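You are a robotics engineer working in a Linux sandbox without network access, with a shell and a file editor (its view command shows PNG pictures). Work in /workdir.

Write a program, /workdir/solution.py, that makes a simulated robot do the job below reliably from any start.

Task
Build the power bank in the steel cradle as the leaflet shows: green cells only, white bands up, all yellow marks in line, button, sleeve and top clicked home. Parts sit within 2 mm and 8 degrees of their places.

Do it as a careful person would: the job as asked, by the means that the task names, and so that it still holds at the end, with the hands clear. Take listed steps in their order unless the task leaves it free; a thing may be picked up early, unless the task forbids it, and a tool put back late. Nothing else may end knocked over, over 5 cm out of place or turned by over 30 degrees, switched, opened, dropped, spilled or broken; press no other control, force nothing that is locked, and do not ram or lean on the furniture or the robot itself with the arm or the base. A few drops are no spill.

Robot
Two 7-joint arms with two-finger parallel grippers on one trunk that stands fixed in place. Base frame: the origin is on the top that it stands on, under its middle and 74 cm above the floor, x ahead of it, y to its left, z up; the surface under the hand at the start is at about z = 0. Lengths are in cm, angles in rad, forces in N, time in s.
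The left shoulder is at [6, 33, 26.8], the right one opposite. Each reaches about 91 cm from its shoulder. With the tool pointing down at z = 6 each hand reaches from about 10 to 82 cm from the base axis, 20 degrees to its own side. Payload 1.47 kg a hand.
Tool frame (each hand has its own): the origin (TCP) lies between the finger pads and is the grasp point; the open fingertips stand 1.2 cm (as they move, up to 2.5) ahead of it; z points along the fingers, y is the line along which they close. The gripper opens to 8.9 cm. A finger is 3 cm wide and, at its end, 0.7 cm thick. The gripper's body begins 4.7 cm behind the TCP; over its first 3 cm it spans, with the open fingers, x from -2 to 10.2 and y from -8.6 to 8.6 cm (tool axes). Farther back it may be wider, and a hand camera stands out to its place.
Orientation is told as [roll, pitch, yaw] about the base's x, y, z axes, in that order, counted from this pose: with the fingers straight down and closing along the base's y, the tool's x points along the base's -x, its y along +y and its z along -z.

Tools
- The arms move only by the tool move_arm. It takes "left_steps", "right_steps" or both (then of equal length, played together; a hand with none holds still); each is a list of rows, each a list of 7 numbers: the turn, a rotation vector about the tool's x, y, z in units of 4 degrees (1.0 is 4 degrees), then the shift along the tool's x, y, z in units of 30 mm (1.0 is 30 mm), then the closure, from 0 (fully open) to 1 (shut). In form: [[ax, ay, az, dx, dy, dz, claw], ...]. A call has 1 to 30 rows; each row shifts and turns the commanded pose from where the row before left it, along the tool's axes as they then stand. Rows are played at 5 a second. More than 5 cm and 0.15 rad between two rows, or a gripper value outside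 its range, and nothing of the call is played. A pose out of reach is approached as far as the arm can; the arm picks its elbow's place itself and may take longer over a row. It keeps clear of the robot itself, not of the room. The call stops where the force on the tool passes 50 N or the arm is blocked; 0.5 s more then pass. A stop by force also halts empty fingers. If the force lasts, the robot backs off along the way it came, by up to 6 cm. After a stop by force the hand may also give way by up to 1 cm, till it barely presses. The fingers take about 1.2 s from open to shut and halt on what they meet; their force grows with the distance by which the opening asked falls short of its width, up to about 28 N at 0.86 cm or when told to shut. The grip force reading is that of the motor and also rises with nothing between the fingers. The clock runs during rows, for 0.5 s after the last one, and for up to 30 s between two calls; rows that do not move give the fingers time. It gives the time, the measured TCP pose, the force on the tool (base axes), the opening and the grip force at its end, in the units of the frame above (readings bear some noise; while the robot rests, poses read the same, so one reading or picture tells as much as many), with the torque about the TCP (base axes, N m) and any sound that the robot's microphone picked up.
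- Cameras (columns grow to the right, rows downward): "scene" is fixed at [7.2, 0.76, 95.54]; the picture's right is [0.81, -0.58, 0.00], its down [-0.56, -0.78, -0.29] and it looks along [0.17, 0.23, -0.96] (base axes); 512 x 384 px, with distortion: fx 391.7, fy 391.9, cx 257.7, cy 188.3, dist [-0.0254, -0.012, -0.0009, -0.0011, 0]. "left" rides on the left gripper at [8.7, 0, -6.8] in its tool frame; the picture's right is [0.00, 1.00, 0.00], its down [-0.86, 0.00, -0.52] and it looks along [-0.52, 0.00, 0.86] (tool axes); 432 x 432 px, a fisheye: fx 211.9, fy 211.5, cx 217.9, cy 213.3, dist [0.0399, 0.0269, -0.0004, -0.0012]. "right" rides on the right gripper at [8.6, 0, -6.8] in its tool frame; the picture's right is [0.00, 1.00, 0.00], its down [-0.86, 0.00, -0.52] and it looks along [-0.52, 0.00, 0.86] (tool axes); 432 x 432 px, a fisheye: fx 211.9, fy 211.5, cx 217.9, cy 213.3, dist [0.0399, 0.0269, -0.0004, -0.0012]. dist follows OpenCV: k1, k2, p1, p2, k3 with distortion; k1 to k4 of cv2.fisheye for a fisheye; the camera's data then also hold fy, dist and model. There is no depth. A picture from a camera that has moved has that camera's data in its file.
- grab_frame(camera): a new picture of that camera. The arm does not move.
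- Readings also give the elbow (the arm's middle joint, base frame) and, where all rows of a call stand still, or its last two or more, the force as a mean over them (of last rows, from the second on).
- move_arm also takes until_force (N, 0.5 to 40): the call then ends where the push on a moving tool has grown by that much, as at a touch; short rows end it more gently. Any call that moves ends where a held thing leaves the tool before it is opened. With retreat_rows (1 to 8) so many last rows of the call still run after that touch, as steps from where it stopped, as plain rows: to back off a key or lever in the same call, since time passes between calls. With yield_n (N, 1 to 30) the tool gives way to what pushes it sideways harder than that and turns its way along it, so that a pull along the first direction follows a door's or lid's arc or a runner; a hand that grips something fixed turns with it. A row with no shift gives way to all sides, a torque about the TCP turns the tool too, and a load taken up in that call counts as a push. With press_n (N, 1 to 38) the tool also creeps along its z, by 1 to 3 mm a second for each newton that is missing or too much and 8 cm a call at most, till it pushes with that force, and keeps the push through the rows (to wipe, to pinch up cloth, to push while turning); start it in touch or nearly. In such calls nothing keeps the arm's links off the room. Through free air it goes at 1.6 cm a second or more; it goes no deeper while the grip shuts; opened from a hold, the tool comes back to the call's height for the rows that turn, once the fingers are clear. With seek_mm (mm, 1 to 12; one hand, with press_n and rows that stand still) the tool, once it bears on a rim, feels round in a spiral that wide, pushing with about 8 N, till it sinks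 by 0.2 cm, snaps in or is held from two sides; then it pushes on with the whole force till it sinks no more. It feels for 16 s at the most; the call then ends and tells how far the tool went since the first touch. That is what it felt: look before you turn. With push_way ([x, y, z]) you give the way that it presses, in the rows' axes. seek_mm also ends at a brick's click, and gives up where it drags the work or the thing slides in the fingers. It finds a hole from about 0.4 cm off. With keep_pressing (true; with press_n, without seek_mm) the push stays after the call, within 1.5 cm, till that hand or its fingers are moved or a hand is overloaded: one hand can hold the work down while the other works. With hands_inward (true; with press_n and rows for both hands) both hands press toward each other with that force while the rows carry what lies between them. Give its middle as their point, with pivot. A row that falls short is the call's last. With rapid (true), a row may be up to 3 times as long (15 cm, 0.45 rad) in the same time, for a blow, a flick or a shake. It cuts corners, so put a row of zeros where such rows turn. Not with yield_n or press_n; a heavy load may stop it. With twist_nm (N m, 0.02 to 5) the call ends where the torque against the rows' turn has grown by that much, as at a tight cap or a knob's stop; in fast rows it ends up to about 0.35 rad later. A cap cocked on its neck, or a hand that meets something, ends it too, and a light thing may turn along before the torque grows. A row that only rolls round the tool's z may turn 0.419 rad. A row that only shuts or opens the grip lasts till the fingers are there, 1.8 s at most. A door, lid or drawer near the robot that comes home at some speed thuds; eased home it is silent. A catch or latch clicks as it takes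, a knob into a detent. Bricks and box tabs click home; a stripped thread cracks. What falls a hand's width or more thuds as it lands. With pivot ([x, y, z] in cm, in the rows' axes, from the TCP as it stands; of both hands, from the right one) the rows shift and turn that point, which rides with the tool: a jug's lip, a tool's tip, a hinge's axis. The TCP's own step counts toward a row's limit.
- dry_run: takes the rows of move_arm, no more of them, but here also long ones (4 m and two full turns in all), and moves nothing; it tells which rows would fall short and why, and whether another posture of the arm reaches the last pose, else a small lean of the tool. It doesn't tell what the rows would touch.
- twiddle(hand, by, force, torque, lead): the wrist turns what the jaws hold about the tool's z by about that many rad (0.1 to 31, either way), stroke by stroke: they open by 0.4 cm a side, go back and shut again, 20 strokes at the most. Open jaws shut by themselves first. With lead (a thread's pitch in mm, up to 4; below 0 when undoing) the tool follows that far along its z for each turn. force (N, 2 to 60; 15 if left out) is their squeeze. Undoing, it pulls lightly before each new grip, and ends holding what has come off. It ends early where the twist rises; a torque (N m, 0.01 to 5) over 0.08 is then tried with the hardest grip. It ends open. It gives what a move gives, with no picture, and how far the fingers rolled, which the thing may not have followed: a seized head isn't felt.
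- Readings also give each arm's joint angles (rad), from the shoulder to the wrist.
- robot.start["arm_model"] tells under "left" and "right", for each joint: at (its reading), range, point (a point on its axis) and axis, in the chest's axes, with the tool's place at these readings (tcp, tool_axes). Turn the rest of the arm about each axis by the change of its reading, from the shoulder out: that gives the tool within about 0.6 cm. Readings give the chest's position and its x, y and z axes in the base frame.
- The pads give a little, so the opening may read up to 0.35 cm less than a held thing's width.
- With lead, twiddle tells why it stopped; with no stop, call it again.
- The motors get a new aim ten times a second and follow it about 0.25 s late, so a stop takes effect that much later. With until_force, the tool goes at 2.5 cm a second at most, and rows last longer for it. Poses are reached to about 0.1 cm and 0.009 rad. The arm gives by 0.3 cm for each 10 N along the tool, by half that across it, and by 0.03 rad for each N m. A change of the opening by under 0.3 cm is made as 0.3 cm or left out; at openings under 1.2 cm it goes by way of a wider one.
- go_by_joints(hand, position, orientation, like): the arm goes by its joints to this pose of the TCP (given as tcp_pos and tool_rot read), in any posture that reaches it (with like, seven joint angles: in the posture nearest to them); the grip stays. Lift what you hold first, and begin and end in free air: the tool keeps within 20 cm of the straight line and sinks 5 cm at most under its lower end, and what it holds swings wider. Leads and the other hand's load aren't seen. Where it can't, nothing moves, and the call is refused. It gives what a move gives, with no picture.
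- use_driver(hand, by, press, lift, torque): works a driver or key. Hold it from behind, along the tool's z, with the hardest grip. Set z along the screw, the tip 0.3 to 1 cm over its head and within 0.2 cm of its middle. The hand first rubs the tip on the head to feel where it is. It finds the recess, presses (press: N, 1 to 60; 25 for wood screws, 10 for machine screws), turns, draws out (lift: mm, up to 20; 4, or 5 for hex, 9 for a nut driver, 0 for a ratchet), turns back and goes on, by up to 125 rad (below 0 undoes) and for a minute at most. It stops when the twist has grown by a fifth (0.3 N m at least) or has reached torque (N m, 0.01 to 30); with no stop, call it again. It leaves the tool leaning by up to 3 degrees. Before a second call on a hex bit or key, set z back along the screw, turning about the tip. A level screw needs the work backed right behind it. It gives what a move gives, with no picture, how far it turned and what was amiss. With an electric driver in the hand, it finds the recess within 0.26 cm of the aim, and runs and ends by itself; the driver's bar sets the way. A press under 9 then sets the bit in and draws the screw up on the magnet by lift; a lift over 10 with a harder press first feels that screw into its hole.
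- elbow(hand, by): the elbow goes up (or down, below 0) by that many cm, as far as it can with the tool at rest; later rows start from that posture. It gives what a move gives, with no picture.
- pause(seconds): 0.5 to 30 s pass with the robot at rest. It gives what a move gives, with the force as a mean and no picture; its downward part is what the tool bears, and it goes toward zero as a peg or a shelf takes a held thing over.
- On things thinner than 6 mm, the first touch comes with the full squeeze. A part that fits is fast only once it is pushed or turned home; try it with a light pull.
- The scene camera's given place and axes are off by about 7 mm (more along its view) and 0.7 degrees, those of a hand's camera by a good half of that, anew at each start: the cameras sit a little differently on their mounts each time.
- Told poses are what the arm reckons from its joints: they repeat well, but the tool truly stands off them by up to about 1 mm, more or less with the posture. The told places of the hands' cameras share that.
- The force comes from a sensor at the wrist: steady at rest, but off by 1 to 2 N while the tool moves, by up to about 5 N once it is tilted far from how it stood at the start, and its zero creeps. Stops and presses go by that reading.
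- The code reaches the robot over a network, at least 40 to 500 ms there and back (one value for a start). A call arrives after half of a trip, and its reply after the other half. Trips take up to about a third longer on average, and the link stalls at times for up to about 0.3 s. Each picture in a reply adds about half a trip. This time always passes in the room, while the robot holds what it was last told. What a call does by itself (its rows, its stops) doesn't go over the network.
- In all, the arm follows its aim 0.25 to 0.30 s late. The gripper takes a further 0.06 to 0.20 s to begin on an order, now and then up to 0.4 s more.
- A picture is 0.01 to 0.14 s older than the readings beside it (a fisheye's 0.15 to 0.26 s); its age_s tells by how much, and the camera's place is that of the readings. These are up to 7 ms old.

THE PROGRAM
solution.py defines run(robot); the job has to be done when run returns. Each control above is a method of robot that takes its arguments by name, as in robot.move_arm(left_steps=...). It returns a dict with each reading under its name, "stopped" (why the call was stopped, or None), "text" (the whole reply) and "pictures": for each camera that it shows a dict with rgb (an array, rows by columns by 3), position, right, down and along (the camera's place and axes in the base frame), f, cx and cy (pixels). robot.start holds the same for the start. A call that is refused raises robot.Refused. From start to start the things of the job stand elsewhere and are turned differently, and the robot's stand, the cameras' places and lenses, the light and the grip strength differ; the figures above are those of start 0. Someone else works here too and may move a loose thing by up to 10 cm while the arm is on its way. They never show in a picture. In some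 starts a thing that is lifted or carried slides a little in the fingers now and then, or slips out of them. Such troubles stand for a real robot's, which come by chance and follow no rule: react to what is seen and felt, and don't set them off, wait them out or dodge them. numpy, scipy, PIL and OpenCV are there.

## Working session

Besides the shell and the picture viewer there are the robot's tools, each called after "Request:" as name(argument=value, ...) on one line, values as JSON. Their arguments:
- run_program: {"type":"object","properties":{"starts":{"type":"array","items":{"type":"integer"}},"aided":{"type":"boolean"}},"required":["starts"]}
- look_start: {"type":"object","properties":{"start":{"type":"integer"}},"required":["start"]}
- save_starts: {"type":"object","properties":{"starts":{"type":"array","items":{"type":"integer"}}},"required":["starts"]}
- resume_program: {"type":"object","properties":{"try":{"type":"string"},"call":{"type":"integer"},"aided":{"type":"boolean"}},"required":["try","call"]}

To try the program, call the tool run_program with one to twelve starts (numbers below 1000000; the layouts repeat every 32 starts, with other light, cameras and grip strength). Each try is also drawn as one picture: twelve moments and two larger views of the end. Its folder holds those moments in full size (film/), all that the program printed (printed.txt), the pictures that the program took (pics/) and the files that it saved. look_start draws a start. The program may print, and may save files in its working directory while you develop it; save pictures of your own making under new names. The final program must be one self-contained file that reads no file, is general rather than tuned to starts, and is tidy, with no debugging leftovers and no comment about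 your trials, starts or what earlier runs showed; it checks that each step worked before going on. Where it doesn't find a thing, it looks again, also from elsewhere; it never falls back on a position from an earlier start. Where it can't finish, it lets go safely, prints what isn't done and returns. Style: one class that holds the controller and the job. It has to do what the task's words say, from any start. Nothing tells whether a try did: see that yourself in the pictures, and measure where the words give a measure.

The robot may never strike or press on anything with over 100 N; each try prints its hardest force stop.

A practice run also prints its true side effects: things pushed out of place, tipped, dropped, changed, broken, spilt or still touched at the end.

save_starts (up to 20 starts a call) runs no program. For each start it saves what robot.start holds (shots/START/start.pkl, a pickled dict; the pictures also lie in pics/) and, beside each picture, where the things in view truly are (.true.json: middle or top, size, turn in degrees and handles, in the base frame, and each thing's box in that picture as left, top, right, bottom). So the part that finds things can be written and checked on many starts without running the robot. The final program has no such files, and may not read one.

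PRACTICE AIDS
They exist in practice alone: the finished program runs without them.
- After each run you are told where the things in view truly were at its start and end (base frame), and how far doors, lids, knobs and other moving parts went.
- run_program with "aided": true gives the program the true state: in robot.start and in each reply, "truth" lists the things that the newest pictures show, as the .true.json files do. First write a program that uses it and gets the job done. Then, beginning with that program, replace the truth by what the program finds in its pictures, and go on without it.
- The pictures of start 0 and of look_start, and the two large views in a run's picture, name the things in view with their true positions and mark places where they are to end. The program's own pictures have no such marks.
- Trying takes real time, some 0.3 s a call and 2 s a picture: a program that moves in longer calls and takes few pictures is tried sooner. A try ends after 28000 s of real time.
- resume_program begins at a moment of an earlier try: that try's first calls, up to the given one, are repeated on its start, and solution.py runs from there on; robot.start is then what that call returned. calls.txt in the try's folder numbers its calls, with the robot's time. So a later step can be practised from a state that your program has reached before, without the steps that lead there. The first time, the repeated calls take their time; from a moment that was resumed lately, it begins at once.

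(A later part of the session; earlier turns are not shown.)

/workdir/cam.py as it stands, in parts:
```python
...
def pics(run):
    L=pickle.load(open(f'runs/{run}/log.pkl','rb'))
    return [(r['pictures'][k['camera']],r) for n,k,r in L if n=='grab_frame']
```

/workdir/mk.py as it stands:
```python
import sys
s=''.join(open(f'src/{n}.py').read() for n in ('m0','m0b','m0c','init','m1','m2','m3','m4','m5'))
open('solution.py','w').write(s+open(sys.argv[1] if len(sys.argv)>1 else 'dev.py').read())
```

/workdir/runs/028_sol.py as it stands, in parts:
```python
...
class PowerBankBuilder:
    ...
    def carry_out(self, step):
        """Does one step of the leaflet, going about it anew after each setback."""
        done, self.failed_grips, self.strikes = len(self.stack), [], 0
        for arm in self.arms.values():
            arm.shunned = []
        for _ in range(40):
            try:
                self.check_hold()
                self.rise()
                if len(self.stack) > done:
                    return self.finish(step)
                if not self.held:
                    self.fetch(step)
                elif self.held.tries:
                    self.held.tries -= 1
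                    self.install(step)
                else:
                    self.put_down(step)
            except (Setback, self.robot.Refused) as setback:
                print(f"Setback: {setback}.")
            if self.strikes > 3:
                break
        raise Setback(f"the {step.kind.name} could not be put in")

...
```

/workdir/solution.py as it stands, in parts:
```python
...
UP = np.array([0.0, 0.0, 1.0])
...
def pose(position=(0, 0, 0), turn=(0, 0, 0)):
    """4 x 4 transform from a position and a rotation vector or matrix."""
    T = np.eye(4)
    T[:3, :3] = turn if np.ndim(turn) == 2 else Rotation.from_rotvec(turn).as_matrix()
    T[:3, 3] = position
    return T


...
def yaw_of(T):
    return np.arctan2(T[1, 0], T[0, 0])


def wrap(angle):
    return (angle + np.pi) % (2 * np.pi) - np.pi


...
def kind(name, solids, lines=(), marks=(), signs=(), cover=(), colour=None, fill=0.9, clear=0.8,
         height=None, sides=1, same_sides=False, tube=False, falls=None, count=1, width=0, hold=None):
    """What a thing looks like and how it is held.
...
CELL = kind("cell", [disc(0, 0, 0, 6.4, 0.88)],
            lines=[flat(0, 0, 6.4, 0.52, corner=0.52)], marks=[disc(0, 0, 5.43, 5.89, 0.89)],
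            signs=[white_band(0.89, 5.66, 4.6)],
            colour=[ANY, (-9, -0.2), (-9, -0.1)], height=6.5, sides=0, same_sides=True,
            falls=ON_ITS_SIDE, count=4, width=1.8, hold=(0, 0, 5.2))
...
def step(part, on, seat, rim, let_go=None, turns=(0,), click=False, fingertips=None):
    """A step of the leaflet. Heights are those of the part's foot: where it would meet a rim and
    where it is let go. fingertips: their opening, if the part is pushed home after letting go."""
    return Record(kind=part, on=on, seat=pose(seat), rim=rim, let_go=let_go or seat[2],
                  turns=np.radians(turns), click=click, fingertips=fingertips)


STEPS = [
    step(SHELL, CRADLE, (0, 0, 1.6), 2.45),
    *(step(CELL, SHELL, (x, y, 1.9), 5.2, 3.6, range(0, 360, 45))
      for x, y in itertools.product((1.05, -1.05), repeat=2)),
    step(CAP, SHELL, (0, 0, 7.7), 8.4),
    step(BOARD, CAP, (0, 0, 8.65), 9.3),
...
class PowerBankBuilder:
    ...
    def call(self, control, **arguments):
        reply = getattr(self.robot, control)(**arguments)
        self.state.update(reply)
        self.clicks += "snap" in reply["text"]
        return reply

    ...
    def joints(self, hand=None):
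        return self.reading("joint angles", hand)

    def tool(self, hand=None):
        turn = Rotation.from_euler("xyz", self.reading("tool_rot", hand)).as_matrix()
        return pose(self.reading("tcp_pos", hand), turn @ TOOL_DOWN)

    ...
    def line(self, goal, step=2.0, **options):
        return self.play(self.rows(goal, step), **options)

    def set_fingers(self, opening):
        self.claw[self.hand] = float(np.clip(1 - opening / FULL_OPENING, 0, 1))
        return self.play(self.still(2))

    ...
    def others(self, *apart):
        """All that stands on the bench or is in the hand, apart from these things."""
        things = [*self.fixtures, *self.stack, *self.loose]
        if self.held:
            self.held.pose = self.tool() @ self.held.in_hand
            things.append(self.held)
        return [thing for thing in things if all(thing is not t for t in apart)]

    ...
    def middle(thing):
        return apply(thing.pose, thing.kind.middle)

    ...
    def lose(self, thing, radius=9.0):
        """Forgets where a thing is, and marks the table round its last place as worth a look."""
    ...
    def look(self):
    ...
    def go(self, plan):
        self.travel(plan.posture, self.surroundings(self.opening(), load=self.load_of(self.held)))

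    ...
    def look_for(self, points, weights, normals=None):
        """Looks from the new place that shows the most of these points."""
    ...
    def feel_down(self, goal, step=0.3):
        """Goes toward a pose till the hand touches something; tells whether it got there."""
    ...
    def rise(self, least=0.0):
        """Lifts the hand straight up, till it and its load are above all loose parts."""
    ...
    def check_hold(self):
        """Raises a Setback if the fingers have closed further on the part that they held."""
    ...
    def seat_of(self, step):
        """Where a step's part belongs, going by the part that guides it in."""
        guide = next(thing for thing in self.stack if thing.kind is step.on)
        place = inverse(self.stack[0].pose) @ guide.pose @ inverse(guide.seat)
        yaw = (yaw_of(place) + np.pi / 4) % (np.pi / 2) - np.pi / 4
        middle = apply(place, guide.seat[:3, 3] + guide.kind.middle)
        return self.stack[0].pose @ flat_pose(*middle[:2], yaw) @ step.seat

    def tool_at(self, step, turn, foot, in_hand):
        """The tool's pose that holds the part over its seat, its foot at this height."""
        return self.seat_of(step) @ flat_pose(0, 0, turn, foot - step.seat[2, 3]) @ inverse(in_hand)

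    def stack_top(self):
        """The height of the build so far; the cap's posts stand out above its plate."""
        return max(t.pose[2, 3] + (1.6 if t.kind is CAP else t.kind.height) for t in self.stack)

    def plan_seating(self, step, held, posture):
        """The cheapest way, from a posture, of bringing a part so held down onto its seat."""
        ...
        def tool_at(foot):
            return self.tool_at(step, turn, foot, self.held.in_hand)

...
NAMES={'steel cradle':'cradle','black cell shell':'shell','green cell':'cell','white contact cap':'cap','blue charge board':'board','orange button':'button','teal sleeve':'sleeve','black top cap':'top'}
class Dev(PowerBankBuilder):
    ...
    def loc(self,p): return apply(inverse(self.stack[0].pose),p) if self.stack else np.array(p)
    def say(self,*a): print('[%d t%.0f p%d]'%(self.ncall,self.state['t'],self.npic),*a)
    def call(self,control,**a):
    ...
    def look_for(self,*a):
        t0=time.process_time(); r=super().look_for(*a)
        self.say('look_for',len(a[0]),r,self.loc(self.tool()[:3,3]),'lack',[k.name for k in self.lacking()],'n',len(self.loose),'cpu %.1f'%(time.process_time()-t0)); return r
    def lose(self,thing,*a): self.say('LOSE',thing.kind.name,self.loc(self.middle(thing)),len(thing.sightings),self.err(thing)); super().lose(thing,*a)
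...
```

```bash
cd /workdir; cat > t_drop.py <<'E'

class Done(Exception): pass
class Drop(Dev):
    def __init__(s,robot):
        super().__init__(robot); s.n={}; s.drops=[]
        s.rng=np.random.default_rng(int(robot.start['pictures']['left']['rgb'].sum()))
        s.first=int(s.rng.choice([0,1,3,5,5,6,6,7,7,8,9]))
    def install(s,step):
        k=[x is step for x in STEPS].index(True); s.n[k]=s.n.get(k,0)+1
        if k<s.first or s.n[k]>2 or (step.kind is CELL and s.n[k]>1): return super().install(step)
        plan=s.plan_seating(step,s.held,s.joints()); came=s.tool()[:3,3]; s.go(plan)
        s.feel_down(s.tool_at(step,plan.turn,plan.hover,s.held.in_hand))
        way=(came-s.tool()[:3,3])*(1,1,0); way/=np.linalg.norm(way)
        r=s.rng.choice([0,s.rng.uniform(.2,1.2),s.rng.uniform(1.2,5)],p=[.3,.35,.35])
        s.line(pose(r*way+s.rng.uniform(0,1)*UP*(r>0))@s.tool()); s.check_hold()
        held=s.held; held.pose=s.tool()@held.in_hand; s.set_fingers(held.width+1.4); s.call('pause',seconds=2.0)
        held.sightings,s.held=[],None; s.tumbled.add(held.kind.name); s.lose(held); s.set_fingers(6.0); s.rise(3.0); pics=[]; seen=[]
        for i in range(4):
            if i: s.look_for(s.middle(held)*(1,1,0)+np.array([(x,y,z) for x in(-4,0,4) for y in(-4,0,4) for z in(2,s.stack_top()+.5)]),np.ones(18))
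            else: s.look()
            pics.append(s.npic); seen+=[t for t in s.truth if NAMES.get(t['name'])==held.kind.name]
        known=[s.middle(t) for t in s.stack+[t for t in s.loose if len(t.sightings)>4] if t.kind is held.kind]
        seen=[t for t in seen if all(np.linalg.norm(t['centre']-p)>.6 for p in known)]
        t=min(seen,key=lambda t:np.linalg.norm(t['centre'][:2]-held.pose[:2,3]),default=None)
        seat=s.seat_of(step)
        s.drops.append(dict(k=k,pics=pics,truth=t,fell=held.pose,mount=s.mounts[s.hand].copy(),stack=[(x.kind.name,x.pose.copy(),x.seat) for x in s.stack],others=[(x.kind.name,x.pose.copy()) for x in s.others(*s.stack)]))
        pickle=__import__('pickle'); pickle.dump(s.drops,open('drops.pkl','wb'))
        s.say('DROP',k,held.kind.name,'r %.1f'%r,t and (s.loc(t['centre'])-s.loc(seat[:3,3])*(1,1,0),t['tilt'],round(wrap(np.radians(t['yaw'])-yaw_of(seat))*57.3),t.get('foot_top_z')),'found',any(x.kind is held.kind and t and np.linalg.norm(s.middle(x)-t['centre'])<.6 for x in s.loose))
        if t and np.linalg.norm(t['centre'][:2]-seat[:2,3])<.3 and t['tilt']<3 and t['foot_top_z'][0]<step.let_go+.15:
            s.stack.append(Record(kind=step.kind,pose=seat,seat=step.seat,sightings=[])); s.clicks=0; s.say('SEATED')
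            if step.fingertips: s.go(plan)
        elif t and not any(x.kind is held.kind and np.linalg.norm(s.middle(x)-t['centre'])<.6 for x in s.loose): raise Done
    def withdraw(s,step): pass
    def find(s,kind):
        if s.strikes: raise Done
        return super().find(kind)
Dev=Drop
E
python3 mk.py; cat t_drop.py >> solution.py
```

```text
(no output)
```

Request:
run_program(starts=[3033,3034,3035,3036,3037,3041,3044,3047,3050,3055,3062,3008], aided=true)

```text
start 3033: the program ran to its end; ended at 836 s after 371 calls; force stops 0; side effects: none; picture: runs/029_start3033/film.png
truly, at the start (base frame, cm): black cell shell middle [30.6, 39.2, 1.8], turned -30.0 degrees; green cell middle [64.0, 22.0, 3.3], turned 76.0 degrees; green cell middle [67.5, 27.2, 3.3], turned 105.0 degrees; green cell middle [38.3, 42.1, 3.3], turned -127.0 degrees; green cell middle [56.8, 15.5, 3.3], turned -73.0 degrees; white contact cap middle [71.1, 34.5, 0.8], turned -103.0 degrees; blue charge board middle [54.2, 53.2, 0.8], turned -69.0 degrees; teal sleeve middle [68.1, 48.0, 2.7], turned 112.0 degrees; black top cap middle [43.1, 38.0, 0.6], turned -109.0 degrees; wiring chart middle [38.9, -27.6, 14.0], turned -135.0 degrees; phone tester middle [18.1, -25.9, 4.7], turned -135.0 degrees; bench supply middle [27.6, -16.3, 4.0], turned -135.0 degrees; bench meter middle [37.2, -6.8, 4.0], turned -135.0 degrees; red test plug middle [17.5, -9.6, 0.6], turned -135.0 degrees
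truly, at the end (base frame, cm): black cell shell middle [56.3, 31.4, 3.4], turned -135.0 degrees; green cell middle [54.4, 35.7, 4.9], turned 40.0 degrees; green cell middle [57.8, 31.4, 5.2], turned 0.0 degrees; green cell middle [56.3, 29.9, 5.2], turned -156.0 degrees; green cell middle [54.8, 31.4, 5.2], turned -65.0 degrees; white contact cap middle [71.1, 34.5, 0.8], turned -103.0 degrees; blue charge board middle [54.2, 53.2, 0.8], turned -69.0 degrees; orange button middle [52.7, 16.9, 0.6], turned -135.0 degrees; teal sleeve middle [68.1, 48.0, 2.7], turned 112.0 degrees; black top cap middle [40.7, 39.9, 0.6], turned -132.0 degrees; steel cradle middle [56.3, 31.4, 1.2], turned -135.0 degrees; wooden cell stand middle [41.1, 21.1, 1.1], turned -135.0 degrees; rusty cell middle [44.1, 18.1, 3.8], turned -135.0 degrees; short yellow lead middle [28.6, 16.6, 0.3]; yellow test plug middle [40.1, 13.1, 0.6], turned -135.0 degrees; wiring chart middle [38.9, -27.6, 14.0], turned -135.0 degrees
stack 5 setbacks 0

start 3034: the program ran to its end; ended at 2770 s after 1119 calls; force stops 0; side effects: none; picture: runs/029_start3034/film.png
truly, at the start (base frame, cm): black cell shell middle [64.8, 25.0, 1.8], turned -34.0 degrees; green cell middle [44.5, 25.9, 3.3], turned -96.0 degrees; green cell middle [49.3, 23.2, 3.3], turned -21.0 degrees; green cell middle [27.0, 36.9, 3.3], turned 77.0 degrees; green cell middle [29.2, 19.2, 3.3], turned -75.0 degrees; white contact cap middle [48.1, 50.9, 0.8], turned -80.0 degrees; blue charge board middle [36.9, 47.7, 0.8], turned 44.0 degrees; orange button middle [50.5, 39.9, 0.6], turned -21.0 degrees; teal sleeve middle [68.2, 40.9, 2.7], turned 180.0 degrees; black top cap middle [43.6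, 5.4, 0.6], turned -173.0 degrees; wiring chart middle [38.9, -27.6, 14.0], turned -135.0 degrees; phone tester middle [18.1, -25.9, 4.7], turned -135.0 degrees; bench supply middle [27.6, -16.3, 4.0], turned -135.0 degrees; bench meter middle [37.2, -6.8, 4.0], turned -135.0 degrees; red test plug middle [17.5, -9.6, 0.6], turned -135.0 degrees; wooden cell stand middle [41.1, 21.1, 1.1], turned -135.0 degrees
truly, at the end (base frame, cm): black cell shell middle [56.3, 31.3, 3.4], turned -135.0 degrees; green cell middle [54.9, 31.4, 5.2], turned -120.0 degrees; green cell middle [56.3, 29.9, 5.2], turned 1.0 degrees; green cell middle [56.3, 32.8, 5.2], turned -44.0 degrees; white contact cap middle [56.5, 31.6, 8.5], turned -136.0 degrees; blue charge board middle [56.5, 31.6, 9.5], turned -136.0 degrees; teal sleeve middle [57.1, 32.2, 9.5], turned 134.0 degrees; black top cap middle [43.6, 5.4, 0.6], turned -173.0 degrees; steel cradle middle [56.3, 31.4, 1.2], turned -135.0 degrees; wooden cell stand middle [41.1, 21.1, 1.1], turned -135.0 degrees; rusty cell middle [44.1, 18.1, 3.8], turned -135.0 degrees; short yellow lead middle [28.6, 16.6, 0.3]; yellow test plug middle [40.1, 13.1, 0.6], turned -135.0 degrees; wiring chart middle [38.9, -27.6, 14.0], turned -135.0 degrees; yellow test plug middle [32.2, 5.1, 0.6], turned -135.0 degrees; power bank leaflet middle [74.2, 14.2, 13.3], turned -135.0 degrees
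stack 9 setbacks 2

start 3035: the program ran to its end; ended at 1124 s after 531 calls; force stops 0; side effects: none; picture: runs/029_start3035/film.png
truly, at the start (base frame, cm): black cell shell middle [65.2, 45.4, 1.8], turned -162.0 degrees; green cell middle [64.1, 27.2, 3.3], turned 38.0 degrees; green cell middle [43.4, 49.2, 3.3], turned 167.0 degrees; green cell middle [42.7, 33.8, 3.3], turned -132.0 degrees; green cell middle [49.5, 24.7, 3.3], turned -111.0 degrees; white contact cap middle [71.9, 36.4, 0.8], turned 111.0 degrees; blue charge board middle [25.9, 39.8, 0.8], turned 172.0 degrees; orange button middle [44.6, 39.2, 0.6], turned -105.0 degrees; teal sleeve middle [55.8, 59.7, 2.7], turned -157.0 degrees; black top cap middle [30.8, 15.9, 0.6], turned -159.0 degrees; wiring chart middle [38.9, -27.6, 14.0], turned -135.0 degrees; bench supply middle [27.6, -16.3, 4.0], turned -135.0 degrees; phone tester middle [18.1, -25.9, 4.7], turned -135.0 degrees; bench meter middle [37.2, -6.8, 4.0], turned -135.0 degrees; red test plug middle [17.5, -9.6, 0.6], turned -135.0 degrees; blue test plug middle [20.9, -6.2, 0.6], turned -135.0 degrees
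truly, at the end (base frame, cm): black cell shell middle [56.2, 31.4, 3.4], turned -135.0 degrees; green cell middle [54.7, 31.4, 5.2], turned 62.0 degrees; green cell middle [56.2, 33.0, 5.2], turned 118.0 degrees; green cell middle [56.2, 29.9, 5.2], turned -155.0 degrees; green cell middle [57.7, 31.4, 5.2], turned -88.0 degrees; white contact cap middle [68.9, 42.8, 0.8], turned 170.0 degrees; blue charge board middle [65.9, 34.0, 0.9], turned -31.0 degrees; teal sleeve middle [56.2, 31.4, 6.9], turned -45.0 degrees; black top cap middle [51.0, 24.5, 0.6], turned 39.0 degrees; wiring chart middle [38.9, -27.6, 14.0], turned -135.0 degrees; bench supply middle [27.6, -16.3, 4.0], turned -135.0 degrees
stack 10 setbacks 1

start 3036: the program ran to its end; ended at 635 s after 282 calls; force stops 0; side effects: none; picture: runs/029_start3036/film.png
truly, at the start (base frame, cm): black cell shell middle [48.5, 46.1, 1.8], turned -1.0 degrees; green cell middle [45.1, 52.4, 3.3], turned 154.0 degrees; green cell middle [38.6, 33.5, 3.3], turned -135.0 degrees; green cell middle [32.6, 46.9, 3.3], turned 15.0 degrees; green cell middle [62.1, 19.1, 3.3], turned 11.0 degrees; white contact cap middle [71.1, 32.2, 0.8], turned 131.0 degrees; blue charge board middle [45.0, 30.9, 0.8], turned -41.0 degrees; teal sleeve middle [42.1, 38.6, 2.7], turned 180.0 degrees; black top cap middle [65.8, 41.4, 0.6], turned -94.0 degrees; wiring chart middle [38.9, -27.6, 14.0], turned -135.0 degrees; steel cradle middle [56.3, 31.4, 1.2], turned -135.0 degrees; wooden cell stand middle [41.1, 21.1, 1.1], turned -135.0 degrees; phone tester middle [18.1, -25.9, 4.7], turned -135.0 degrees; rusty cell middle [44.1, 18.1, 3.8], turned -135.0 degrees; bench supply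 middle [27.6, -16.3, 4.0], turned -135.0 degrees; short yellow lead middle [28.6, 16.6, 0.3]
truly, at the end (base frame, cm): black cell shell middle [56.4, 31.4, 3.4], turned -135.0 degrees; green cell middle [56.4, 32.9, 5.2], turned 113.0 degrees; green cell middle [54.9, 31.4, 5.2], turned -150.0 degrees; green cell middle [56.4, 29.9, 5.2], turned 37.0 degrees; white contact cap middle [56.4, 31.4, 8.5], turned -135.0 degrees; blue charge board middle [56.8, 31.7, 10.0], turned -133.0 degrees; orange button middle [61.9, 51.5, 0.6], turned 150.0 degrees; teal sleeve middle [42.1, 38.6, 2.7], turned 180.0 degrees; black top cap middle [65.8, 41.4, 0.6], turned -94.0 degrees; steel cradle middle [56.3, 31.4, 1.2], turned -135.0 degrees; wooden cell stand middle [41.1, 21.1, 1.1], turned -135.0 degrees; rusty cell middle [44.1, 18.1, 3.8], turned -135.0 degrees; short yellow lead middle [28.6, 16.6, 0.3]; yellow test plug middle [40.1, 13.1, 0.6], turned -135.0 degrees; yellow test plug middle [32.2, 5.1, 0.6], turned -135.0 degrees; wiring chart middle [38.9, -27.6, 14.0], turned -135.0 degrees
stack 7 setbacks 1

start 3037: the program ran to its end; ended at 1234 s after 500 calls; force stops 0; side effects: none; picture: runs/029_start3037/film.png
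truly, at the start (base frame, cm): black cell shell middle [51.6, 42.6, 1.8], turned -135.0 degrees; green cell middle [45.9, 26.0, 3.3], turned 99.0 degrees; green cell middle [50.7, 49.9, 3.3], turned 104.0 degrees; green cell middle [32.6, 40.4, 3.3], turned 130.0 degrees; green cell middle [43.6, 40.8, 3.3], turned -105.0 degrees; white contact cap middle [40.7, 34.4, 0.8], turned -94.0 degrees; blue charge board middle [67.9, 34.8, 0.8], turned -67.0 degrees; teal sleeve middle [40.8, 49.4, 2.7], turned -11.0 degrees; black top cap middle [51.4, 20.5, 0.6], turned 129.0 degrees; wiring chart middle [38.9, -27.6, 14.0], turned -135.0 degrees; phone tester middle [18.1, -25.9, 4.7], turned -135.0 degrees; bench supply middle [27.6, -16.3, 4.0], turned -135.0 degrees; bench meter middle [37.2, -6.8, 4.0], turned -135.0 degrees; red test plug middle [17.5, -9.6, 0.6], turned -135.0 degrees
truly, at the end (base frame, cm): black cell shell middle [56.2, 31.4, 3.4], turned -135.0 degrees; green cell middle [56.2, 29.9, 5.2], turned 127.0 degrees; green cell middle [56.2, 32.9, 5.2], turned 177.0 degrees; green cell middle [57.7, 31.4, 5.2], turned -47.0 degrees; green cell middle [54.7, 31.4, 5.2], turned -138.0 degrees; white contact cap middle [31.8, 41.8, 2.2], turned 6.0 degrees; blue charge board middle [67.9, 34.8, 0.8], turned -67.0 degrees; orange button middle [60.3, 46.5, 0.6], turned -89.0 degrees; teal sleeve middle [40.8, 49.4, 2.7], turned -11.0 degrees; black top cap middle [51.4, 20.5, 0.6], turned 129.0 degrees; wooden cell stand middle [41.1, 21.1, 1.1], turned -135.0 degrees; steel cradle middle [56.3, 31.4, 1.2], turned -135.0 degrees; rusty cell middle [44.1, 18.1, 3.8], turned -135.0 degrees; short yellow lead middle [28.6, 16.6, 0.3]; yellow test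 plug middle [40.1, 13.1, 0.6], turned -135.0 degrees; yellow test plug middle [32.2, 5.1, 0.6], turned -135.0 degrees
stack 6 setbacks 7

start 3041: the program ran to its end; ended at 701 s after 308 calls; force stops 0; side effects: none; picture: runs/029_start3041/film.png
truly, at the start (base frame, cm): black cell shell middle [41.9, 46.0, 1.8], turned 92.0 degrees; green cell middle [49.8, 26.6, 3.3], turned 129.0 degrees; green cell middle [54.4, 44.5, 3.3], turned 40.0 degrees; green cell middle [48.1, 40.2, 3.3], turned 129.0 degrees; green cell middle [58.0, 21.0, 3.3], turned -137.0 degrees; white contact cap middle [68.9, 27.9, 0.8], turned -46.0 degrees; blue charge board middle [39.1, 32.9, 0.8], turned -72.0 degrees; teal sleeve middle [56.7, 51.6, 2.7], turned 134.0 degrees; black top cap middle [71.0, 42.9, 0.6], turned 111.0 degrees; wiring chart middle [38.9, -27.6, 14.0], turned -135.0 degrees; phone tester middle [18.1, -25.9, 4.7], turned -135.0 degrees; bench supply middle [27.6, -16.3, 4.0], turned -135.0 degrees; bench meter middle [37.2, -6.8, 4.0], turned -135.0 degrees; steel cradle middle [56.3, 31.4, 1.2], turned -135.0 degrees; red test plug middle [17.5, -9.6, 0.6], turned -135.0 degrees; wooden cell stand middle [41.1, 21.1, 1.1], turned -135.0 degrees
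truly, at the end (base frame, cm): black cell shell middle [56.2, 31.4, 3.4], turned -135.0 degrees; green cell middle [66.3, 25.8, 0.9], turned -157.0 degrees; green cell middle [51.9, 21.9, 0.9], turned 99.0 degrees; green cell middle [54.7, 31.4, 5.2], turned 125.0 degrees; green cell middle [56.2, 29.9, 5.2], turned -130.0 degrees; white contact cap middle [69.4, 28.1, 0.8], turned -50.0 degrees; blue charge board middle [39.1, 32.9, 0.8], turned -72.0 degrees; orange button middle [49.3, 44.6, 0.6], turned -9.0 degrees; teal sleeve middle [56.7, 51.6, 2.7], turned 134.0 degrees; black top cap middle [71.9, 43.3, 0.6], turned 104.0 degrees; steel cradle middle [56.3, 31.4, 1.2], turned -135.0 degrees; wooden cell stand middle [41.1, 21.1, 1.1], turned -135.0 degrees; rusty cell middle [44.1, 18.1, 3.8], turned -135.0 degrees; wiring chart middle [38.9, -27.6, 14.0], turned -135.0 degrees; yellow test plug middle [40.1, 13.1, 0.6], turned -135.0 degrees; short yellow lead middle [28.6, 16.6, 0.3]
stack 4 setbacks 1

start 3044: the program ran to its end; ended at 746 s after 383 calls; force stops 0; side effects: none; picture: runs/029_start3044/film.png
truly, at the start (base frame, cm): black cell shell middle [41.5, 49.1, 1.8], turned 36.0 degrees; green cell middle [53.7, 15.7, 3.3], turned -119.0 degrees; green cell middle [63.2, 43.3, 3.3], turned -50.0 degrees; green cell middle [50.7, 37.2, 3.3], turned 166.0 degrees; green cell middle [49.9, 21.4, 3.3], turned -127.0 degrees; white contact cap middle [30.9, 32.8, 0.8], turned -61.0 degrees; blue charge board middle [47.1, 43.1, 0.8], turned 144.0 degrees; teal sleeve middle [72.8, 41.3, 2.7], turned 145.0 degrees; black top cap middle [66.8, 34.2, 0.6], turned 118.0 degrees; wiring chart middle [38.9,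 -27.6, 14.0], turned -135.0 degrees; phone tester middle [18.1, -25.9, 4.7], turned -135.0 degrees; bench supply middle [27.6, -16.3, 4.0], turned -135.0 degrees; bench meter middle [37.2, -6.8, 4.0], turned -135.0 degrees; red test plug middle [17.5, -9.6, 0.6], turned -135.0 degrees; steel cradle middle [56.3, 31.4, 1.2], turned -135.0 degrees
truly, at the end (base frame, cm): black cell shell middle [56.2, 31.4, 3.4], turned -135.0 degrees; blue charge board middle [56.2, 31.4, 9.4], turned -135.0 degrees; orange button middle [55.6, 32.0, 9.8], turned -47.0 degrees; teal sleeve middle [56.2, 31.4, 6.9], turned 135.0 degrees; black top cap middle [56.2, 31.4, 9.7], turned -135.0 degrees; steel cradle middle [56.3, 31.4, 1.2], turned -135.0 degrees; rusty cell middle [44.1, 18.1, 3.8], turned -135.0 degrees; wooden cell stand middle [41.1, 21.1, 1.1], turned -135.0 degrees; power bank leaflet middle [72.2, 12.5, 13.3], turned -134.0 degrees; yellow test plug middle [40.1, 13.1, 0.6], turned -135.0 degrees; short yellow lead middle [28.6, 16.6, 0.3]; yellow test plug middle [32.2, 5.1, 0.6], turned -135.0 degrees; wiring chart middle [38.9, -27.6, 14.0], turned -135.0 degrees; blue test plug middle [28.8, 1.7, 0.6], turned -135.0 degrees; bench supply middle [27.6, -16.3, 4.0], turned -135.0 degrees; bench meter middle [37.2, -6.8, 4.0], turned -135.0 degrees
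stack 11 setbacks 0

start 3047: the program ran to its end; ended at 786 s after 372 calls; force stops 0; side effects: none; picture: runs/029_start3047/film.png
truly, at the start (base frame, cm): black cell shell middle [40.2, 53.8, 1.8], turned 77.0 degrees; green cell middle [45.6, 38.2, 3.3], turned -34.0 degrees; green cell middle [47.3, 19.9, 3.3], turned -54.0 degrees; green cell middle [31.9, 33.1, 3.3], turned 147.0 degrees; green cell middle [70.5, 31.0, 3.3], turned 63.0 degrees; white contact cap middle [58.2, 50.6, 0.8], turned 90.0 degrees; blue charge board middle [47.0, 44.7, 0.8], turned -145.0 degrees; orange button middle [67.7, 34.0, 0.6], turned -80.0 degrees; teal sleeve middle [65.2, 41.5, 2.7], turned -139.0 degrees; black top cap middle [41.9, 32.5, 0.6], turned -156.0 degrees; wiring chart middle [38.9, -27.6, 14.0], turned -135.0 degrees; phone tester middle [18.1, -25.9, 4.7], turned -135.0 degrees; bench supply middle [27.6, -16.3, 4.0], turned -135.0 degrees; bench meter middle [37.2, -6.8, 4.0], turned -135.0 degrees; steel cradle middle [56.3, 31.4, 1.2], turned -135.0 degrees; wooden cell stand middle [41.1, 21.1, 1.1], turned -135.0 degrees
truly, at the end (base frame, cm): black cell shell middle [56.2, 31.4, 3.4], turned -135.0 degrees; teal sleeve middle [56.2, 31.4, 6.9], turned -135.0 degrees; rusty cell middle [44.1, 18.1, 3.8], turned -135.0 degrees; yellow test plug middle [40.1, 13.1, 0.6], turned -135.0 degrees; bench meter middle [37.2, -6.8, 4.0], turned -135.0 degrees; yellow test plug middle [32.2, 5.1, 0.6], turned -135.0 degrees; wooden cell stand middle [41.1, 21.1, 1.1], turned -135.0 degrees; blue test plug middle [28.8, 1.7, 0.6], turned -135.0 degrees; short yellow lead middle [28.6, 16.6, 0.3]; bench supply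 middle [27.6, -16.3, 4.0], turned -135.0 degrees; blue test plug middle [20.9, -6.2, 0.6], turned -135.0 degrees; short blue lead middle [17.3, 5.3, 0.3]; steel cradle middle [56.3, 31.4, 1.2], turned -135.0 degrees; power bank leaflet middle [75.6, 14.4, 13.3], turned -136.0 degrees; wiring chart middle [38.9, -27.6, 14.0], turned -135.0 degrees; red test plug middle [17.5, -9.6, 0.6], turned -135.0 degrees
stack 10 setbacks 3

start 3050: the program ran to its end; ended at 1823 s after 769 calls; force stops 0; side effects: none; picture: runs/029_start3050/film.png
truly, at the start (base frame, cm): black cell shell middle [55.9, 45.8, 1.8], turned -178.0 degrees; green cell middle [41.4, 30.9, 3.3], turned 135.0 degrees; green cell middle [40.2, 45.5, 3.3], turned -60.0 degrees; green cell middle [47.9, 34.5, 3.3], turned 114.0 degrees; green cell middle [36.5, 37.0, 3.3], turned -124.0 degrees; white contact cap middle [46.7, 43.3, 0.8], turned 113.0 degrees; blue charge board middle [46.8, 26.5, 0.8], turned -90.0 degrees; orange button middle [43.9, 32.9, 0.6], turned -35.0 degrees; teal sleeve middle [68.5, 42.1, 2.7], turned -11.0 degrees; black top cap middle [42.2, 52.9, 0.6], turned 119.0 degrees; wiring chart middle [38.9, -27.6, 14.0], turned -135.0 degrees; bench supply middle [27.6, -16.3, 4.0], turned -135.0 degrees; phone tester middle [18.1, -25.9, 4.7], turned -135.0 degrees; bench meter middle [37.2, -6.8, 4.0], turned -135.0 degrees; steel cradle middle [56.3, 31.4, 1.2], turned -135.0 degrees; red test plug middle [17.5, -9.6, 0.6], turned -135.0 degrees
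truly, at the end (base frame, cm): black cell shell middle [56.3, 31.4, 3.4], turned -135.0 degrees; green cell middle [56.3, 29.9, 5.1], turned 120.0 degrees; green cell middle [54.8, 31.4, 5.1], turned -104.0 degrees; white contact cap middle [56.3, 31.4, 8.5], turned -134.0 degrees; blue charge board middle [56.3, 31.3, 9.4], turned -134.0 degrees; orange button middle [55.7, 31.9, 9.8], turned -62.0 degrees; teal sleeve middle [56.2, 31.4, 6.9], turned -134.0 degrees; black top cap middle [42.2, 52.9, 0.6], turned 119.0 degrees; steel cradle middle [56.3, 31.4, 1.2], turned -135.0 degrees; power bank leaflet middle [72.9, 18.7, 13.3], turned -138.0 degrees; rusty cell middle [44.1, 18.1, 3.8], turned -135.0 degrees; wooden cell stand middle [41.1, 21.1, 1.1], turned -135.0 degrees; yellow test plug middle [40.1, 13.1, 0.6], turned -135.0 degrees; short yellow lead middle [28.6, 16.6, 0.3]; yellow test plug middle [32.2, 5.1, 0.6], turned -135.0 degrees; wiring chart middle [38.9, -27.6, 14.0], turned -135.0 degrees
stack 10 setbacks 5

start 3055: the program ran to its end; ended at 387 s after 160 calls; force stops 0; side effects: none; picture: runs/029_start3055/film.png
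truly, at the start (base frame, cm): black cell shell middle [47.3, 43.2, 1.8], turned -33.0 degrees; green cell middle [47.7, 51.3, 3.3], turned -81.0 degrees; green cell middle [47.8, 23.8, 3.3], turned -88.0 degrees; green cell middle [40.3, 31.0, 3.3], turned 29.0 degrees; green cell middle [38.6, 44.1, 3.3], turned -176.0 degrees; white contact cap middle [65.7, 44.7, 0.8], turned -52.0 degrees; blue charge board middle [45.6, 33.9, 0.8], turned -37.0 degrees; orange button middle [53.3, 39.2, 0.6], turned -133.0 degrees; teal sleeve middle [72.1, 35.9, 2.7], turned -140.0 degrees; black top cap middle [32.7, 37.7, 0.6], turned 110.0 degrees; wiring chart middle [38.9, -27.6, 14.0], turned -135.0 degrees; bench supply middle [27.6, -16.3, 4.0], turned -135.0 degrees; phone tester middle [18.1, -25.9, 4.7], turned -135.0 degrees; bench meter middle [37.2, -6.8, 4.0], turned -135.0 degrees; red test plug middle [17.5, -9.6, 0.6], turned -135.0 degrees; blue test plug middle [20.9, -6.2, 0.6], turned -135.0 degrees
truly, at the end (base frame, cm): black cell shell middle [56.2, 31.4, 3.4], turned -135.0 degrees; green cell middle [47.7, 51.3, 3.3], turned -81.0 degrees; green cell middle [47.8, 23.8, 3.3], turned -88.0 degrees; green cell middle [40.3, 31.0, 3.3], turned 29.0 degrees; green cell middle [38.6, 44.1, 3.3], turned -176.0 degrees; white contact cap middle [65.7, 44.7, 0.8], turned -52.0 degrees; blue charge board middle [45.6, 33.9, 0.8], turned -37.0 degrees; orange button middle [53.3, 39.2, 0.6], turned -133.0 degrees; teal sleeve middle [72.1, 35.9, 2.7], turned -140.0 degrees; black top cap middle [32.7, 37.7, 0.6], turned 110.0 degrees; short yellow lead middle [28.6, 16.6, 0.3]; wooden cell stand middle [41.1, 21.1, 1.1], turned -135.0 degrees;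 rusty cell middle [44.1, 18.1, 3.8], turned -135.0 degrees; yellow test plug middle [40.1, 13.1, 0.6], turned -135.0 degrees; yellow test plug middle [32.2, 5.1, 0.6], turned -135.0 degrees; blue test plug middle [28.8, 1.7, 0.6], turned -135.0 degrees
stack 1 setbacks 2

start 3062: the program ran to its end; ended at 280 s after 112 calls; force stops 0; side effects: none; picture: runs/029_start3062/film.png
truly, at the start (base frame, cm): black cell shell middle [60.5, 53.2, 1.8], turned -12.0 degrees; green cell middle [44.4, 28.3, 3.3], turned -131.0 degrees; green cell middle [38.8, 47.4, 3.3], turned 116.0 degrees; green cell middle [69.7, 30.7, 3.3], turned 64.0 degrees; green cell middle [52.7, 19.4, 3.3], turned -150.0 degrees; white contact cap middle [66.6, 44.7, 0.8], turned 47.0 degrees; blue charge board middle [39.4, 33.8, 0.8], turned 148.0 degrees; orange button middle [54.8, 40.9, 0.6], turned -115.0 degrees; teal sleeve middle [63.9, 25.2, 2.7], turned 55.0 degrees; black top cap middle [45.3, 49.6, 0.6], turned -156.0 degrees; wiring chart middle [38.9, -27.6, 14.0], turned -135.0 degrees; phone tester middle [18.1, -25.9, 4.7], turned -135.0 degrees; bench supply middle [27.6, -16.3, 4.0], turned -135.0 degrees; bench meter middle [37.2, -6.8, 4.0], turned -135.0 degrees; steel cradle middle [56.3, 31.4, 1.2], turned -135.0 degrees; red test plug middle [17.5, -9.6, 0.6], turned -135.0 degrees
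truly, at the end (base frame, cm): black cell shell middle [56.6, 31.7, 3.8], turned -136.0 degrees; green cell middle [44.4, 28.3, 3.3], turned -131.0 degrees; green cell middle [38.8, 47.4, 3.3], turned 116.0 degrees; green cell middle [69.7, 30.7, 3.3], turned 64.0 degrees; green cell middle [52.7, 19.4, 3.3], turned -150.0 degrees; white contact cap middle [66.6, 44.7, 0.8], turned 47.0 degrees; blue charge board middle [39.4, 33.8, 0.8], turned 148.0 degrees; orange button middle [54.8, 40.9, 0.6], turned -115.0 degrees; teal sleeve middle [63.9, 25.2, 2.7], turned 55.0 degrees; black top cap middle [45.3, 49.6, 0.6], turned -156.0 degrees; rusty cell middle [44.1, 18.1, 3.8], turned -135.0 degrees; yellow test plug middle [40.1, 13.1, 0.6], turned -135.0 degrees; wooden cell stand middle [41.1, 21.1, 1.1], turned -135.0 degrees; yellow test plug middle [32.2, 5.1, 0.6], turned -135.0 degrees; bench meter middle [37.2, -6.8, 4.0], turned -135.0 degrees; steel cradle middle [56.3, 31.4, 1.2], turned -135.0 degrees
stack 1 setbacks 2

start 3008: the program ran to its end; ended at 934 s after 412 calls; force stops 0; side effects: none; picture: runs/029_start3008/film.png
truly, at the start (base frame, cm): black cell shell middle [23.2, 45.0, 1.8], turned 160.0 degrees; green cell middle [31.9, 18.5, 3.3], turned -103.0 degrees; green cell middle [12.8, 8.4, 3.3], turned 173.0 degrees; green cell middle [45.5, 5.2, 3.3], turned 73.0 degrees; green cell middle [21.5, 20.6, 3.3], turned -174.0 degrees; white contact cap middle [26.5, 16.5, 0.8], turned -95.0 degrees; blue charge board middle [21.5, 30.0, 0.8], turned -176.0 degrees; orange button middle [34.1, 44.2, 0.6], turned -165.0 degrees; teal sleeve middle [14.5, 20.6, 2.7], turned 66.0 degrees; black top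 cap middle [41.9, 23.6, 0.6], turned -91.0 degrees; rusty cell middle [33.4, 9.0, 3.8], turned -90.0 degrees; yellow test plug middle [34.1, 2.6, 0.6], turned -90.0 degrees; wooden cell stand middle [29.1, 9.0, 1.1], turned -90.0 degrees; steel cradle middle [32.6, 27.0, 1.2], turned -90.0 degrees; yellow test plug middle [34.1, -8.6, 0.6], turned -90.0 degrees; bench meter middle [46.1, -13.5, 4.0], turned -90.0 degrees
truly, at the end (base frame, cm): black cell shell middle [32.6, 27.0, 3.4], turned -90.0 degrees; green cell middle [31.5, 26.0, 5.2], turned -95.0 degrees; green cell middle [31.4, 28.1, 5.2], turned -133.0 degrees; green cell middle [33.7, 28.1, 5.2], turned 125.0 degrees; green cell middle [33.6, 26.0, 5.2], turned -36.0 degrees; white contact cap middle [45.0, 21.8, 1.2], turned 172.0 degrees; blue charge board middle [21.5, 30.0, 0.8], turned -176.0 degrees; orange button middle [34.1, 44.2, 0.6], turned -165.0 degrees; teal sleeve middle [14.5, 20.6, 2.7], turned 66.0 degrees; black top cap middle [42.2, 23.6, 0.6], turned -90.0 degrees; rusty cell middle [33.4, 9.0, 3.8], turned -90.0 degrees; wooden cell stand middle [29.1, 9.0, 1.1], turned -90.0 degrees; yellow test plug middle [34.1, 2.6, 0.6], turned -90.0 degrees; short yellow lead middle [23.5, -3.0, 0.3]; steel cradle middle [32.6, 27.0, 1.2], turned -90.0 degrees; yellow test plug middle [34.1, -8.6, 0.6], turned -90.0 degrees
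stack 6 setbacks 0
```

```bash
cd /workdir; for f in runs/029*/dev.txt; do echo "# ${f:14:4}"; grep -E "DROP|SEATED|Setback|Error" $f | sed -E 's/\[[0-9]+ t[0-9]+ /[/; s/array//; s/Setback: /  !/' | cut -c1-120; done
```

```text
# 3008
[p59] DROP 5 cap r 1.5 (([ 9.37, -4.12,  0.8 ]), 169, -61, [-0.6, 2.2]) found True
[p90] DROP 5 cap r 0.8 (([ 5.05, 12.53,  1.2 ]), 159, -98, [-0.4, 2.8]) found False
# 3033
[p20] DROP 1 cell r 4.0 (([ 0.09, 10.84,  0.91]), 90, 178, [-0.4, 2.2]) found True
[p35] DROP 2 cell r 0.8 (([  6.59, -11.68,   0.9 ]), 90, -86, [-0.1, 1.9]) found True
[p62] DROP 3 cell r 0.0 (([0.03, 0.04, 5.21]), 0, 135, [1.9, 8.4]) found False
[p62] SEATED
[p83] DROP 4 cell r 1.7 (([-0.69, -3.29,  4.91]), 0, 174, [1.6, 8.1]) found False
# 3034
[p48] DROP 5 cap r 0.9 (([ -0.32, -11.97,   0.8 ]), 169, 40, [-0.6, 2.2]) found True
[p92] DROP 5 cap r 0.6 (([-8.13, -5.04,  0.81]), 169, -91, [-0.6, 2.2]) found True
  !the board is not where it was.
[p146] DROP 6 board r 0.0 (([-0.1 , -0.06,  9.5 ]), 0, 0, [8.7, 10.2]) found False
[p146] SEATED
[p155] DROP 7 button r 0.4 (([ -3.81, -19.34,   0.6 ]), 90, 160, [-0.1, 1.3]) found True
  !the button is not where it was.
[p219] DROP 7 button r 0.8 (([ -8.73, -10.36,   0.61]), 90, -10, [-0.2, 1.4]) found True
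[p258] DROP 8 sleeve r 0.3 (([-1.09, -0.07,  9.5 ]), 29, -91, [5.9, 13.1]) found False
# 3035
[p67] DROP 8 sleeve r 0.8 (([-8.74, -3.04,  2.5 ]), 90, -17, [0.0, 5.0]) found True
[p82] DROP 8 sleeve r 2.7 (([-11.35, -25.83,   2.5 ]), 90, 10, [0.0, 5.0]) found True
[p103] DROP 9 top r 4.1 (([8.5 , 1.13, 0.6 ]), 180, 173, [0.0, 1.1]) found True
  !no top is to be seen.
# 3036
  !the shell is not where it was.
[p63] DROP 6 board r 0.4 (([-0.58,  0.15,  9.99]), 12, 2, [8.7, 11.3]) found False
# 3037
  !the cell slipped out of the fingers.
  !the cell slipped out of the fingers.
  !the cell slipped out of the fingers.
  !the cell is not where it was.
  !the cell is not where it was.
  !there is no free spot for the cell.
  !the cell slipped out of the fingers.
[p115] DROP 5 cap r 1.9 (([  9.97, -24.58,   2.2 ]), 90, 141, [0.0, 4.5]) found False
# 3041
  !the shell is not where it was.
[p22] DROP 1 cell r 0.5 (([-15.44,  -1.63,   0.89]), 90, -84, [0.0, 1.8]) found True
[p37] DROP 2 cell r 1.0 (([8.65, 4.73, 0.89]), 90, -126, [-0.3, 2.2]) found True
[p70] DROP 3 cell r 1.3 (([-2.18, 10.01,  0.89]), 90, -21, [-0.2, 2.0]) found False
# 3044
[p79] DROP 9 top r 0.2 (([0.02, 0.  , 9.79]), 0, 0, [9.3, 10.4]) found False
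[p79] SEATED
# 3047
  !the board is not where it was.
  !the top slipped out of the fingers.
  !no top is to be seen.
# 3050
[p53] DROP 6 board r 0.0 (([0.08, 0.05, 9.49]), 0, 0, [8.7, 10.2]) found False
[p53] SEATED
[p62] DROP 7 button r 0.5 (([  3.37, -19.43,   0.59]), 90, 75, [-0.1, 1.3]) found True
  !the button is not where it was.
[p106] DROP 7 button r 1.1 (([ -4.29, -11.58,   0.59]), 90, -137, [-0.2, 1.4]) found True
[p130] DROP 8 sleeve r 3.6 (([-15.68,  -0.36,   2.5 ]), 90, 99, [0.0, 5.0]) found True
[p145] DROP 8 sleeve r 1.8 (([-18.65, -19.03,   2.49]), 90, -42, [0.0, 5.0]) found True
  !the sleeve has not clicked home.
  !the sleeve has not clicked home.
  !the sleeve has not clicked home.
  !the sleeve has not clicked home.
# 3055
  !the shell slipped out of the fingers.
  !no shell is to be seen.
# 3062
  !the shell slipped out of the fingers.
  !no shell is to be seen.
```

```bash
cd /workdir; echo 3035; sed -n '/DROP 9 top/,$p' runs/029_start3035/dev.txt | grep -v look_for | cut -c1-170 | head -14; echo 3047; grep -B7 -A3 "top slipped" runs/029_start3047/dev.txt | cut -c1-190; echo 3050; grep -B19 -m1 -A12 "not clicked" runs/029_start3050/dev.txt | cut -c1-170; for r in 3055 3062; do grep -B3 "shell slipped" runs/029_start$r/dev.txt | cut -c1-170; done
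```

```text
3035
[482 t1003 p103] DROP 9 top r 4.1 (array([8.5 , 1.13, 0.6 ]), 180, 173, [0.0, 1.1]) found True
[485 t1013 p104] LOSE top [8.56 0.97 0.53] 1 top err [ 0.03 -0.08 -0.07] -0.3 tilt 0/180
[494 t1036 p107] LOSE top [8.39 1.17 0.53] 1 top err [-0.12  0.11 -0.07] 0.0 tilt 0/180
[513 t1080 p112]   route 3 zmax 16 lean 9 cpu 0.1
Setback: no top is to be seen.
Traceback (most recent call last):
  File "solution.py", line 1905, in run
    try: j.build()
         ~~~~~~~^^
  File "solution.py", line 1629, in build
    self.carry_out(left[0])
    ~~~~~~~~~~~~~~^^^^^^^^^
  File "solution.py", line 1586, in carry_out
    self.fetch(step)
3047
[329 t698 p70]     move_arm {'press_n': 1.5} tcp [ 0.14 -0.1  12.05]  F [ 0.8 -0.2  1.4] op 4.2 ['stopped in row 5 (left hand): the held thing left the tool']
[333 t702 p71]   stack [ 0.08 -0.05] moved [ 0.07 -0.05] cap err [-0.09  0.04 -0.  ] 0.1 tilt 0/0
[333 t702 p71]   DONE True sleeve err [-0.1   0.03 -0.02] 0.0 tilt 0/0 sup 0.73 [ 0.01  0.   -0.02  0.   -0.    0.  ] fill 0.50 1.00
[333 t702 p71] == take left top err [-0.11  0.02 -0.05] -0.3 tilt 0/0 [  9.37 -10.97   0.55] cost 0.7 room 4.0 tries 2
[347 t732 p75]   held s0.69 [0.02 0.04 0.01] [ 0.01 -0.05  0.06] top err [-0.03  0.06 -0.07] 0.0 tilt 0/0
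[349 t738 p75]     go_by_joints  tcp [ 0.23 -0.15 14.42] foot 11.82 F [ 0.  -0.3  0.6] op 1.76 ['stopped (left hand): the held thing left the tool']
[350 t740 p75] LOSE top [ 0.21 -0.2  12.39] 0 top err [-9.19 10.87 11.79] 20.7 tilt 0/0
Setback: the top slipped out of the fingers.
[355 t750 p76] look_for 130 True [ 5.47  0.56 15.02] lack ['top'] n 0 cpu 3.1
[358 t757 p77] look_for 103 True [-2.8   0.54 14.99] lack ['top'] n 0 cpu 3.0
[362 t764 p78] look_for 37 True [23.12 -2.15 15.04] lack ['top'] n 0 cpu 2.8
3050
[690 t1654 p151] look_for 44 True [ -6.67 -11.46  14.99] lack ['sleeve'] n 2 cpu 2.5
[694 t1661 p152] look_for 27 True [-18.12 -31.01  15.01] lack [] n 2 cpu 1.7
[694 t1661 p152] == take left sleeve err [0.04 0.09 0.01] -0.2 tilt 0/180 [-12.34 -13.99   2.7 ] cost 0.4 room 4.0 tries 2
[708 t1689 p156]   held s0.60 [ 0.05 -0.07 -0.02] [ 0.    0.52 -0.03] sleeve err [0.01 0.03 0.03] -0.2 tilt 1/180
[714 t1700 p157]   held s0.60 [ 0.08 -0.01 -0.02] [0.03 0.18 0.09] sleeve err [-0.02 -0.01  0.  ] 0.2 tilt 1/180
[714 t1700 p157]   stack [ 0.05 -0.01] moved [ 0.02 -0.02] cap err [0.   0.05 0.  ] 0.1 tilt 0/0
[718 t1707 p158]   held s0.59 [-0.01 -0.01  0.01] [0.02 0.23 0.  ] sleeve err [-0.04 -0.06  0.02] 0.1 tilt 0/179
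[718 t1707 p158]   stack [-0.03  0.  ] moved [-0.08  0.01] cap err [-0.07  0.06  0.  ] 0.8 tilt 0/0
[720 t1717 p158]     move_arm  tcp [-0.13 -0.06 10.84] foot 5.07 F [-1.6 -1.3  1.1] op 5.0 ['stopped in row 26 (left hand): touch']
[721 t1720 p158]     move_arm  tcp [-0.12 -0.04 10.05] foot 4.28 F [-1.  -1.2  1.5] op 5.0 ['stopped in row 9 (left hand): touch']
[722 t1721 p158]     move_arm  tcp [-0.12 -0.02 10.03] foot 4.26 F [-1.  -1.5  1.8] op 5.0 ['stopped in row 3 (left hand): touch']
[727 t1731 p158]     move_arm  tcp [-0.02  0.05 11.94]  F [-1.3 -1.   2.1] op 4.21 ['stopped in row 14 (left hand): touch']
[728 t1732 p158]     move_arm  tcp [-0.02  0.04 11.94]  F [-1.  -1.   2.1] op 4.21 ['stopped in row 3 (left hand): touch']
[729 t1735 p158]     move_arm {'press_n': 9} tcp [-0.08  0.1  11.91]  F [-2.3 -1.6  8.7] op 4.25 []
[730 t1737 p158]     move_arm {'press_n': 15} tcp [-0.07  0.14 11.87]  F [-1.9 -1.  14.5] op 4.32 []
[731 t1740 p158]     move_arm {'press_n': 21} tcp [-0.07  0.15 11.84]  F [-2.  -1.2 20.6] op 4.28 []
[732 t1742 p158]     move_arm {'press_n': 27} tcp [-0.07  0.2  11.79]  F [-1.4 -1.7 27.7] op 4.39 []
[733 t1745 p158]     move_arm {'press_n': 34} tcp [-0.04  0.21 11.76]  F [-1.8 -1.  34.1] op 4.43 []
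[734 t1746 p158]     move_arm {'press_n': 1.5} tcp [ 0.24 -0.23 11.97]  F [-1.2 -0.6  2.3] op 4.18 ['stopped in row 5 (left hand): the held thing left the tool']
Setback: the sleeve has not clicked home.
[738 t1754 p158]     move_arm  tcp [-0.02  0.04 11.93]  F [-1.3 -1.   2.2] op 4.21 ['stopped in row 14 (left hand): touch']
[739 t1756 p158]     move_arm  tcp [-0.03  0.05 11.93]  F [-1.3 -1.   2.1] op 4.21 ['stopped in row 3 (left hand): touch']
[740 t1758 p158]     move_arm {'press_n': 9} tcp [-0.04  0.12 11.88]  F [-1.5 -0.5  9.3] op 4.25 []
[741 t1761 p158]     move_arm {'press_n': 15} tcp [-0.12  0.16 11.83]  F [-2.2 -1.3 15.7] op 4.32 []
[742 t1764 p158]     move_arm {'press_n': 21} tcp [-0.03  0.37 11.63]  F [-0.7 -1.3  0.9] op 4.18 ['stopped in row 8 (left hand): the held thing left the tool']
[743 t1767 p158]     move_arm {'press_n': 27} tcp [-0.29  0.44 10.89]  F [-2.2  0.3 23.5] op 4.39 []
[744 t1769 p158]     move_arm {'press_n': 34} tcp [-0.28  0.54 10.64]  F [ 1.5 -2.1 32.6] op 4.57 []
[745 t1771 p158]     move_arm {'press_n': 1.5} tcp [-0.1   0.36 10.86]  F [-0.3 -2.   2.3] op 4.18 ['stopped in row 3 (left hand): the held thing left the tool']
Setback: the sleeve has not clicked home.
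[749 t1780 p158]     move_arm  tcp [-0.   -0.01 11.93]  F [-0.8 -1.6  1.9] op 4.21 ['stopped in row 14 (left hand): touch']
[750 t1782 p158]     move_arm  tcp [-0.04  0.   11.92]  F [-0.9 -0.9  1.8] op 4.21 ['stopped in row 3 (left hand): touch']
[751 t1784 p158]     move_arm {'press_n': 9} tcp [-0.04  0.04 11.89]  F [-2.2 -1.6  9.8] op 4.25 []
[36 t89 p9]   stack [0. 0.] moved [0.01 0.01] cradle err [ 0.04 -0.08 -0.01] -0.1 tilt 0/0
[38 t97 p9]     move_arm  tcp [-0.06  0.07  9.17] foot 5.16 F [-0.4 -0.6  0. ] op 3.0 ['stopped in row 14 (left hand): the held thing left the tool']
[39 t99 p9] LOSE shell [-0.    0.06  6.95] 0 shell err [ 0.11  0.05 -3.95] -0.1 tilt 0/1
Setback: the shell slipped out of the fingers.
[29 t75 p8]   held s0.52 [-0.01  0.02 -0.01] [-0.01 -0.17  0.01] shell err [-0.04 -0.07  0.  ] -0.2 tilt 0/0
[31 t84 p8]     go_by_joints  tcp [-0.18 -0.04 13.09] foot 9.14 F [-0.2 -0.2 -0.4] op 2.64 ['stopped (left hand): the held thing left the tool']
[32 t86 p8] LOSE shell [-0.16 -0.01 10.93] 0 shell err [18.2  12.31  9.13] -122.1 tilt 0/0
Setback: the shell slipped out of the fingers.
```

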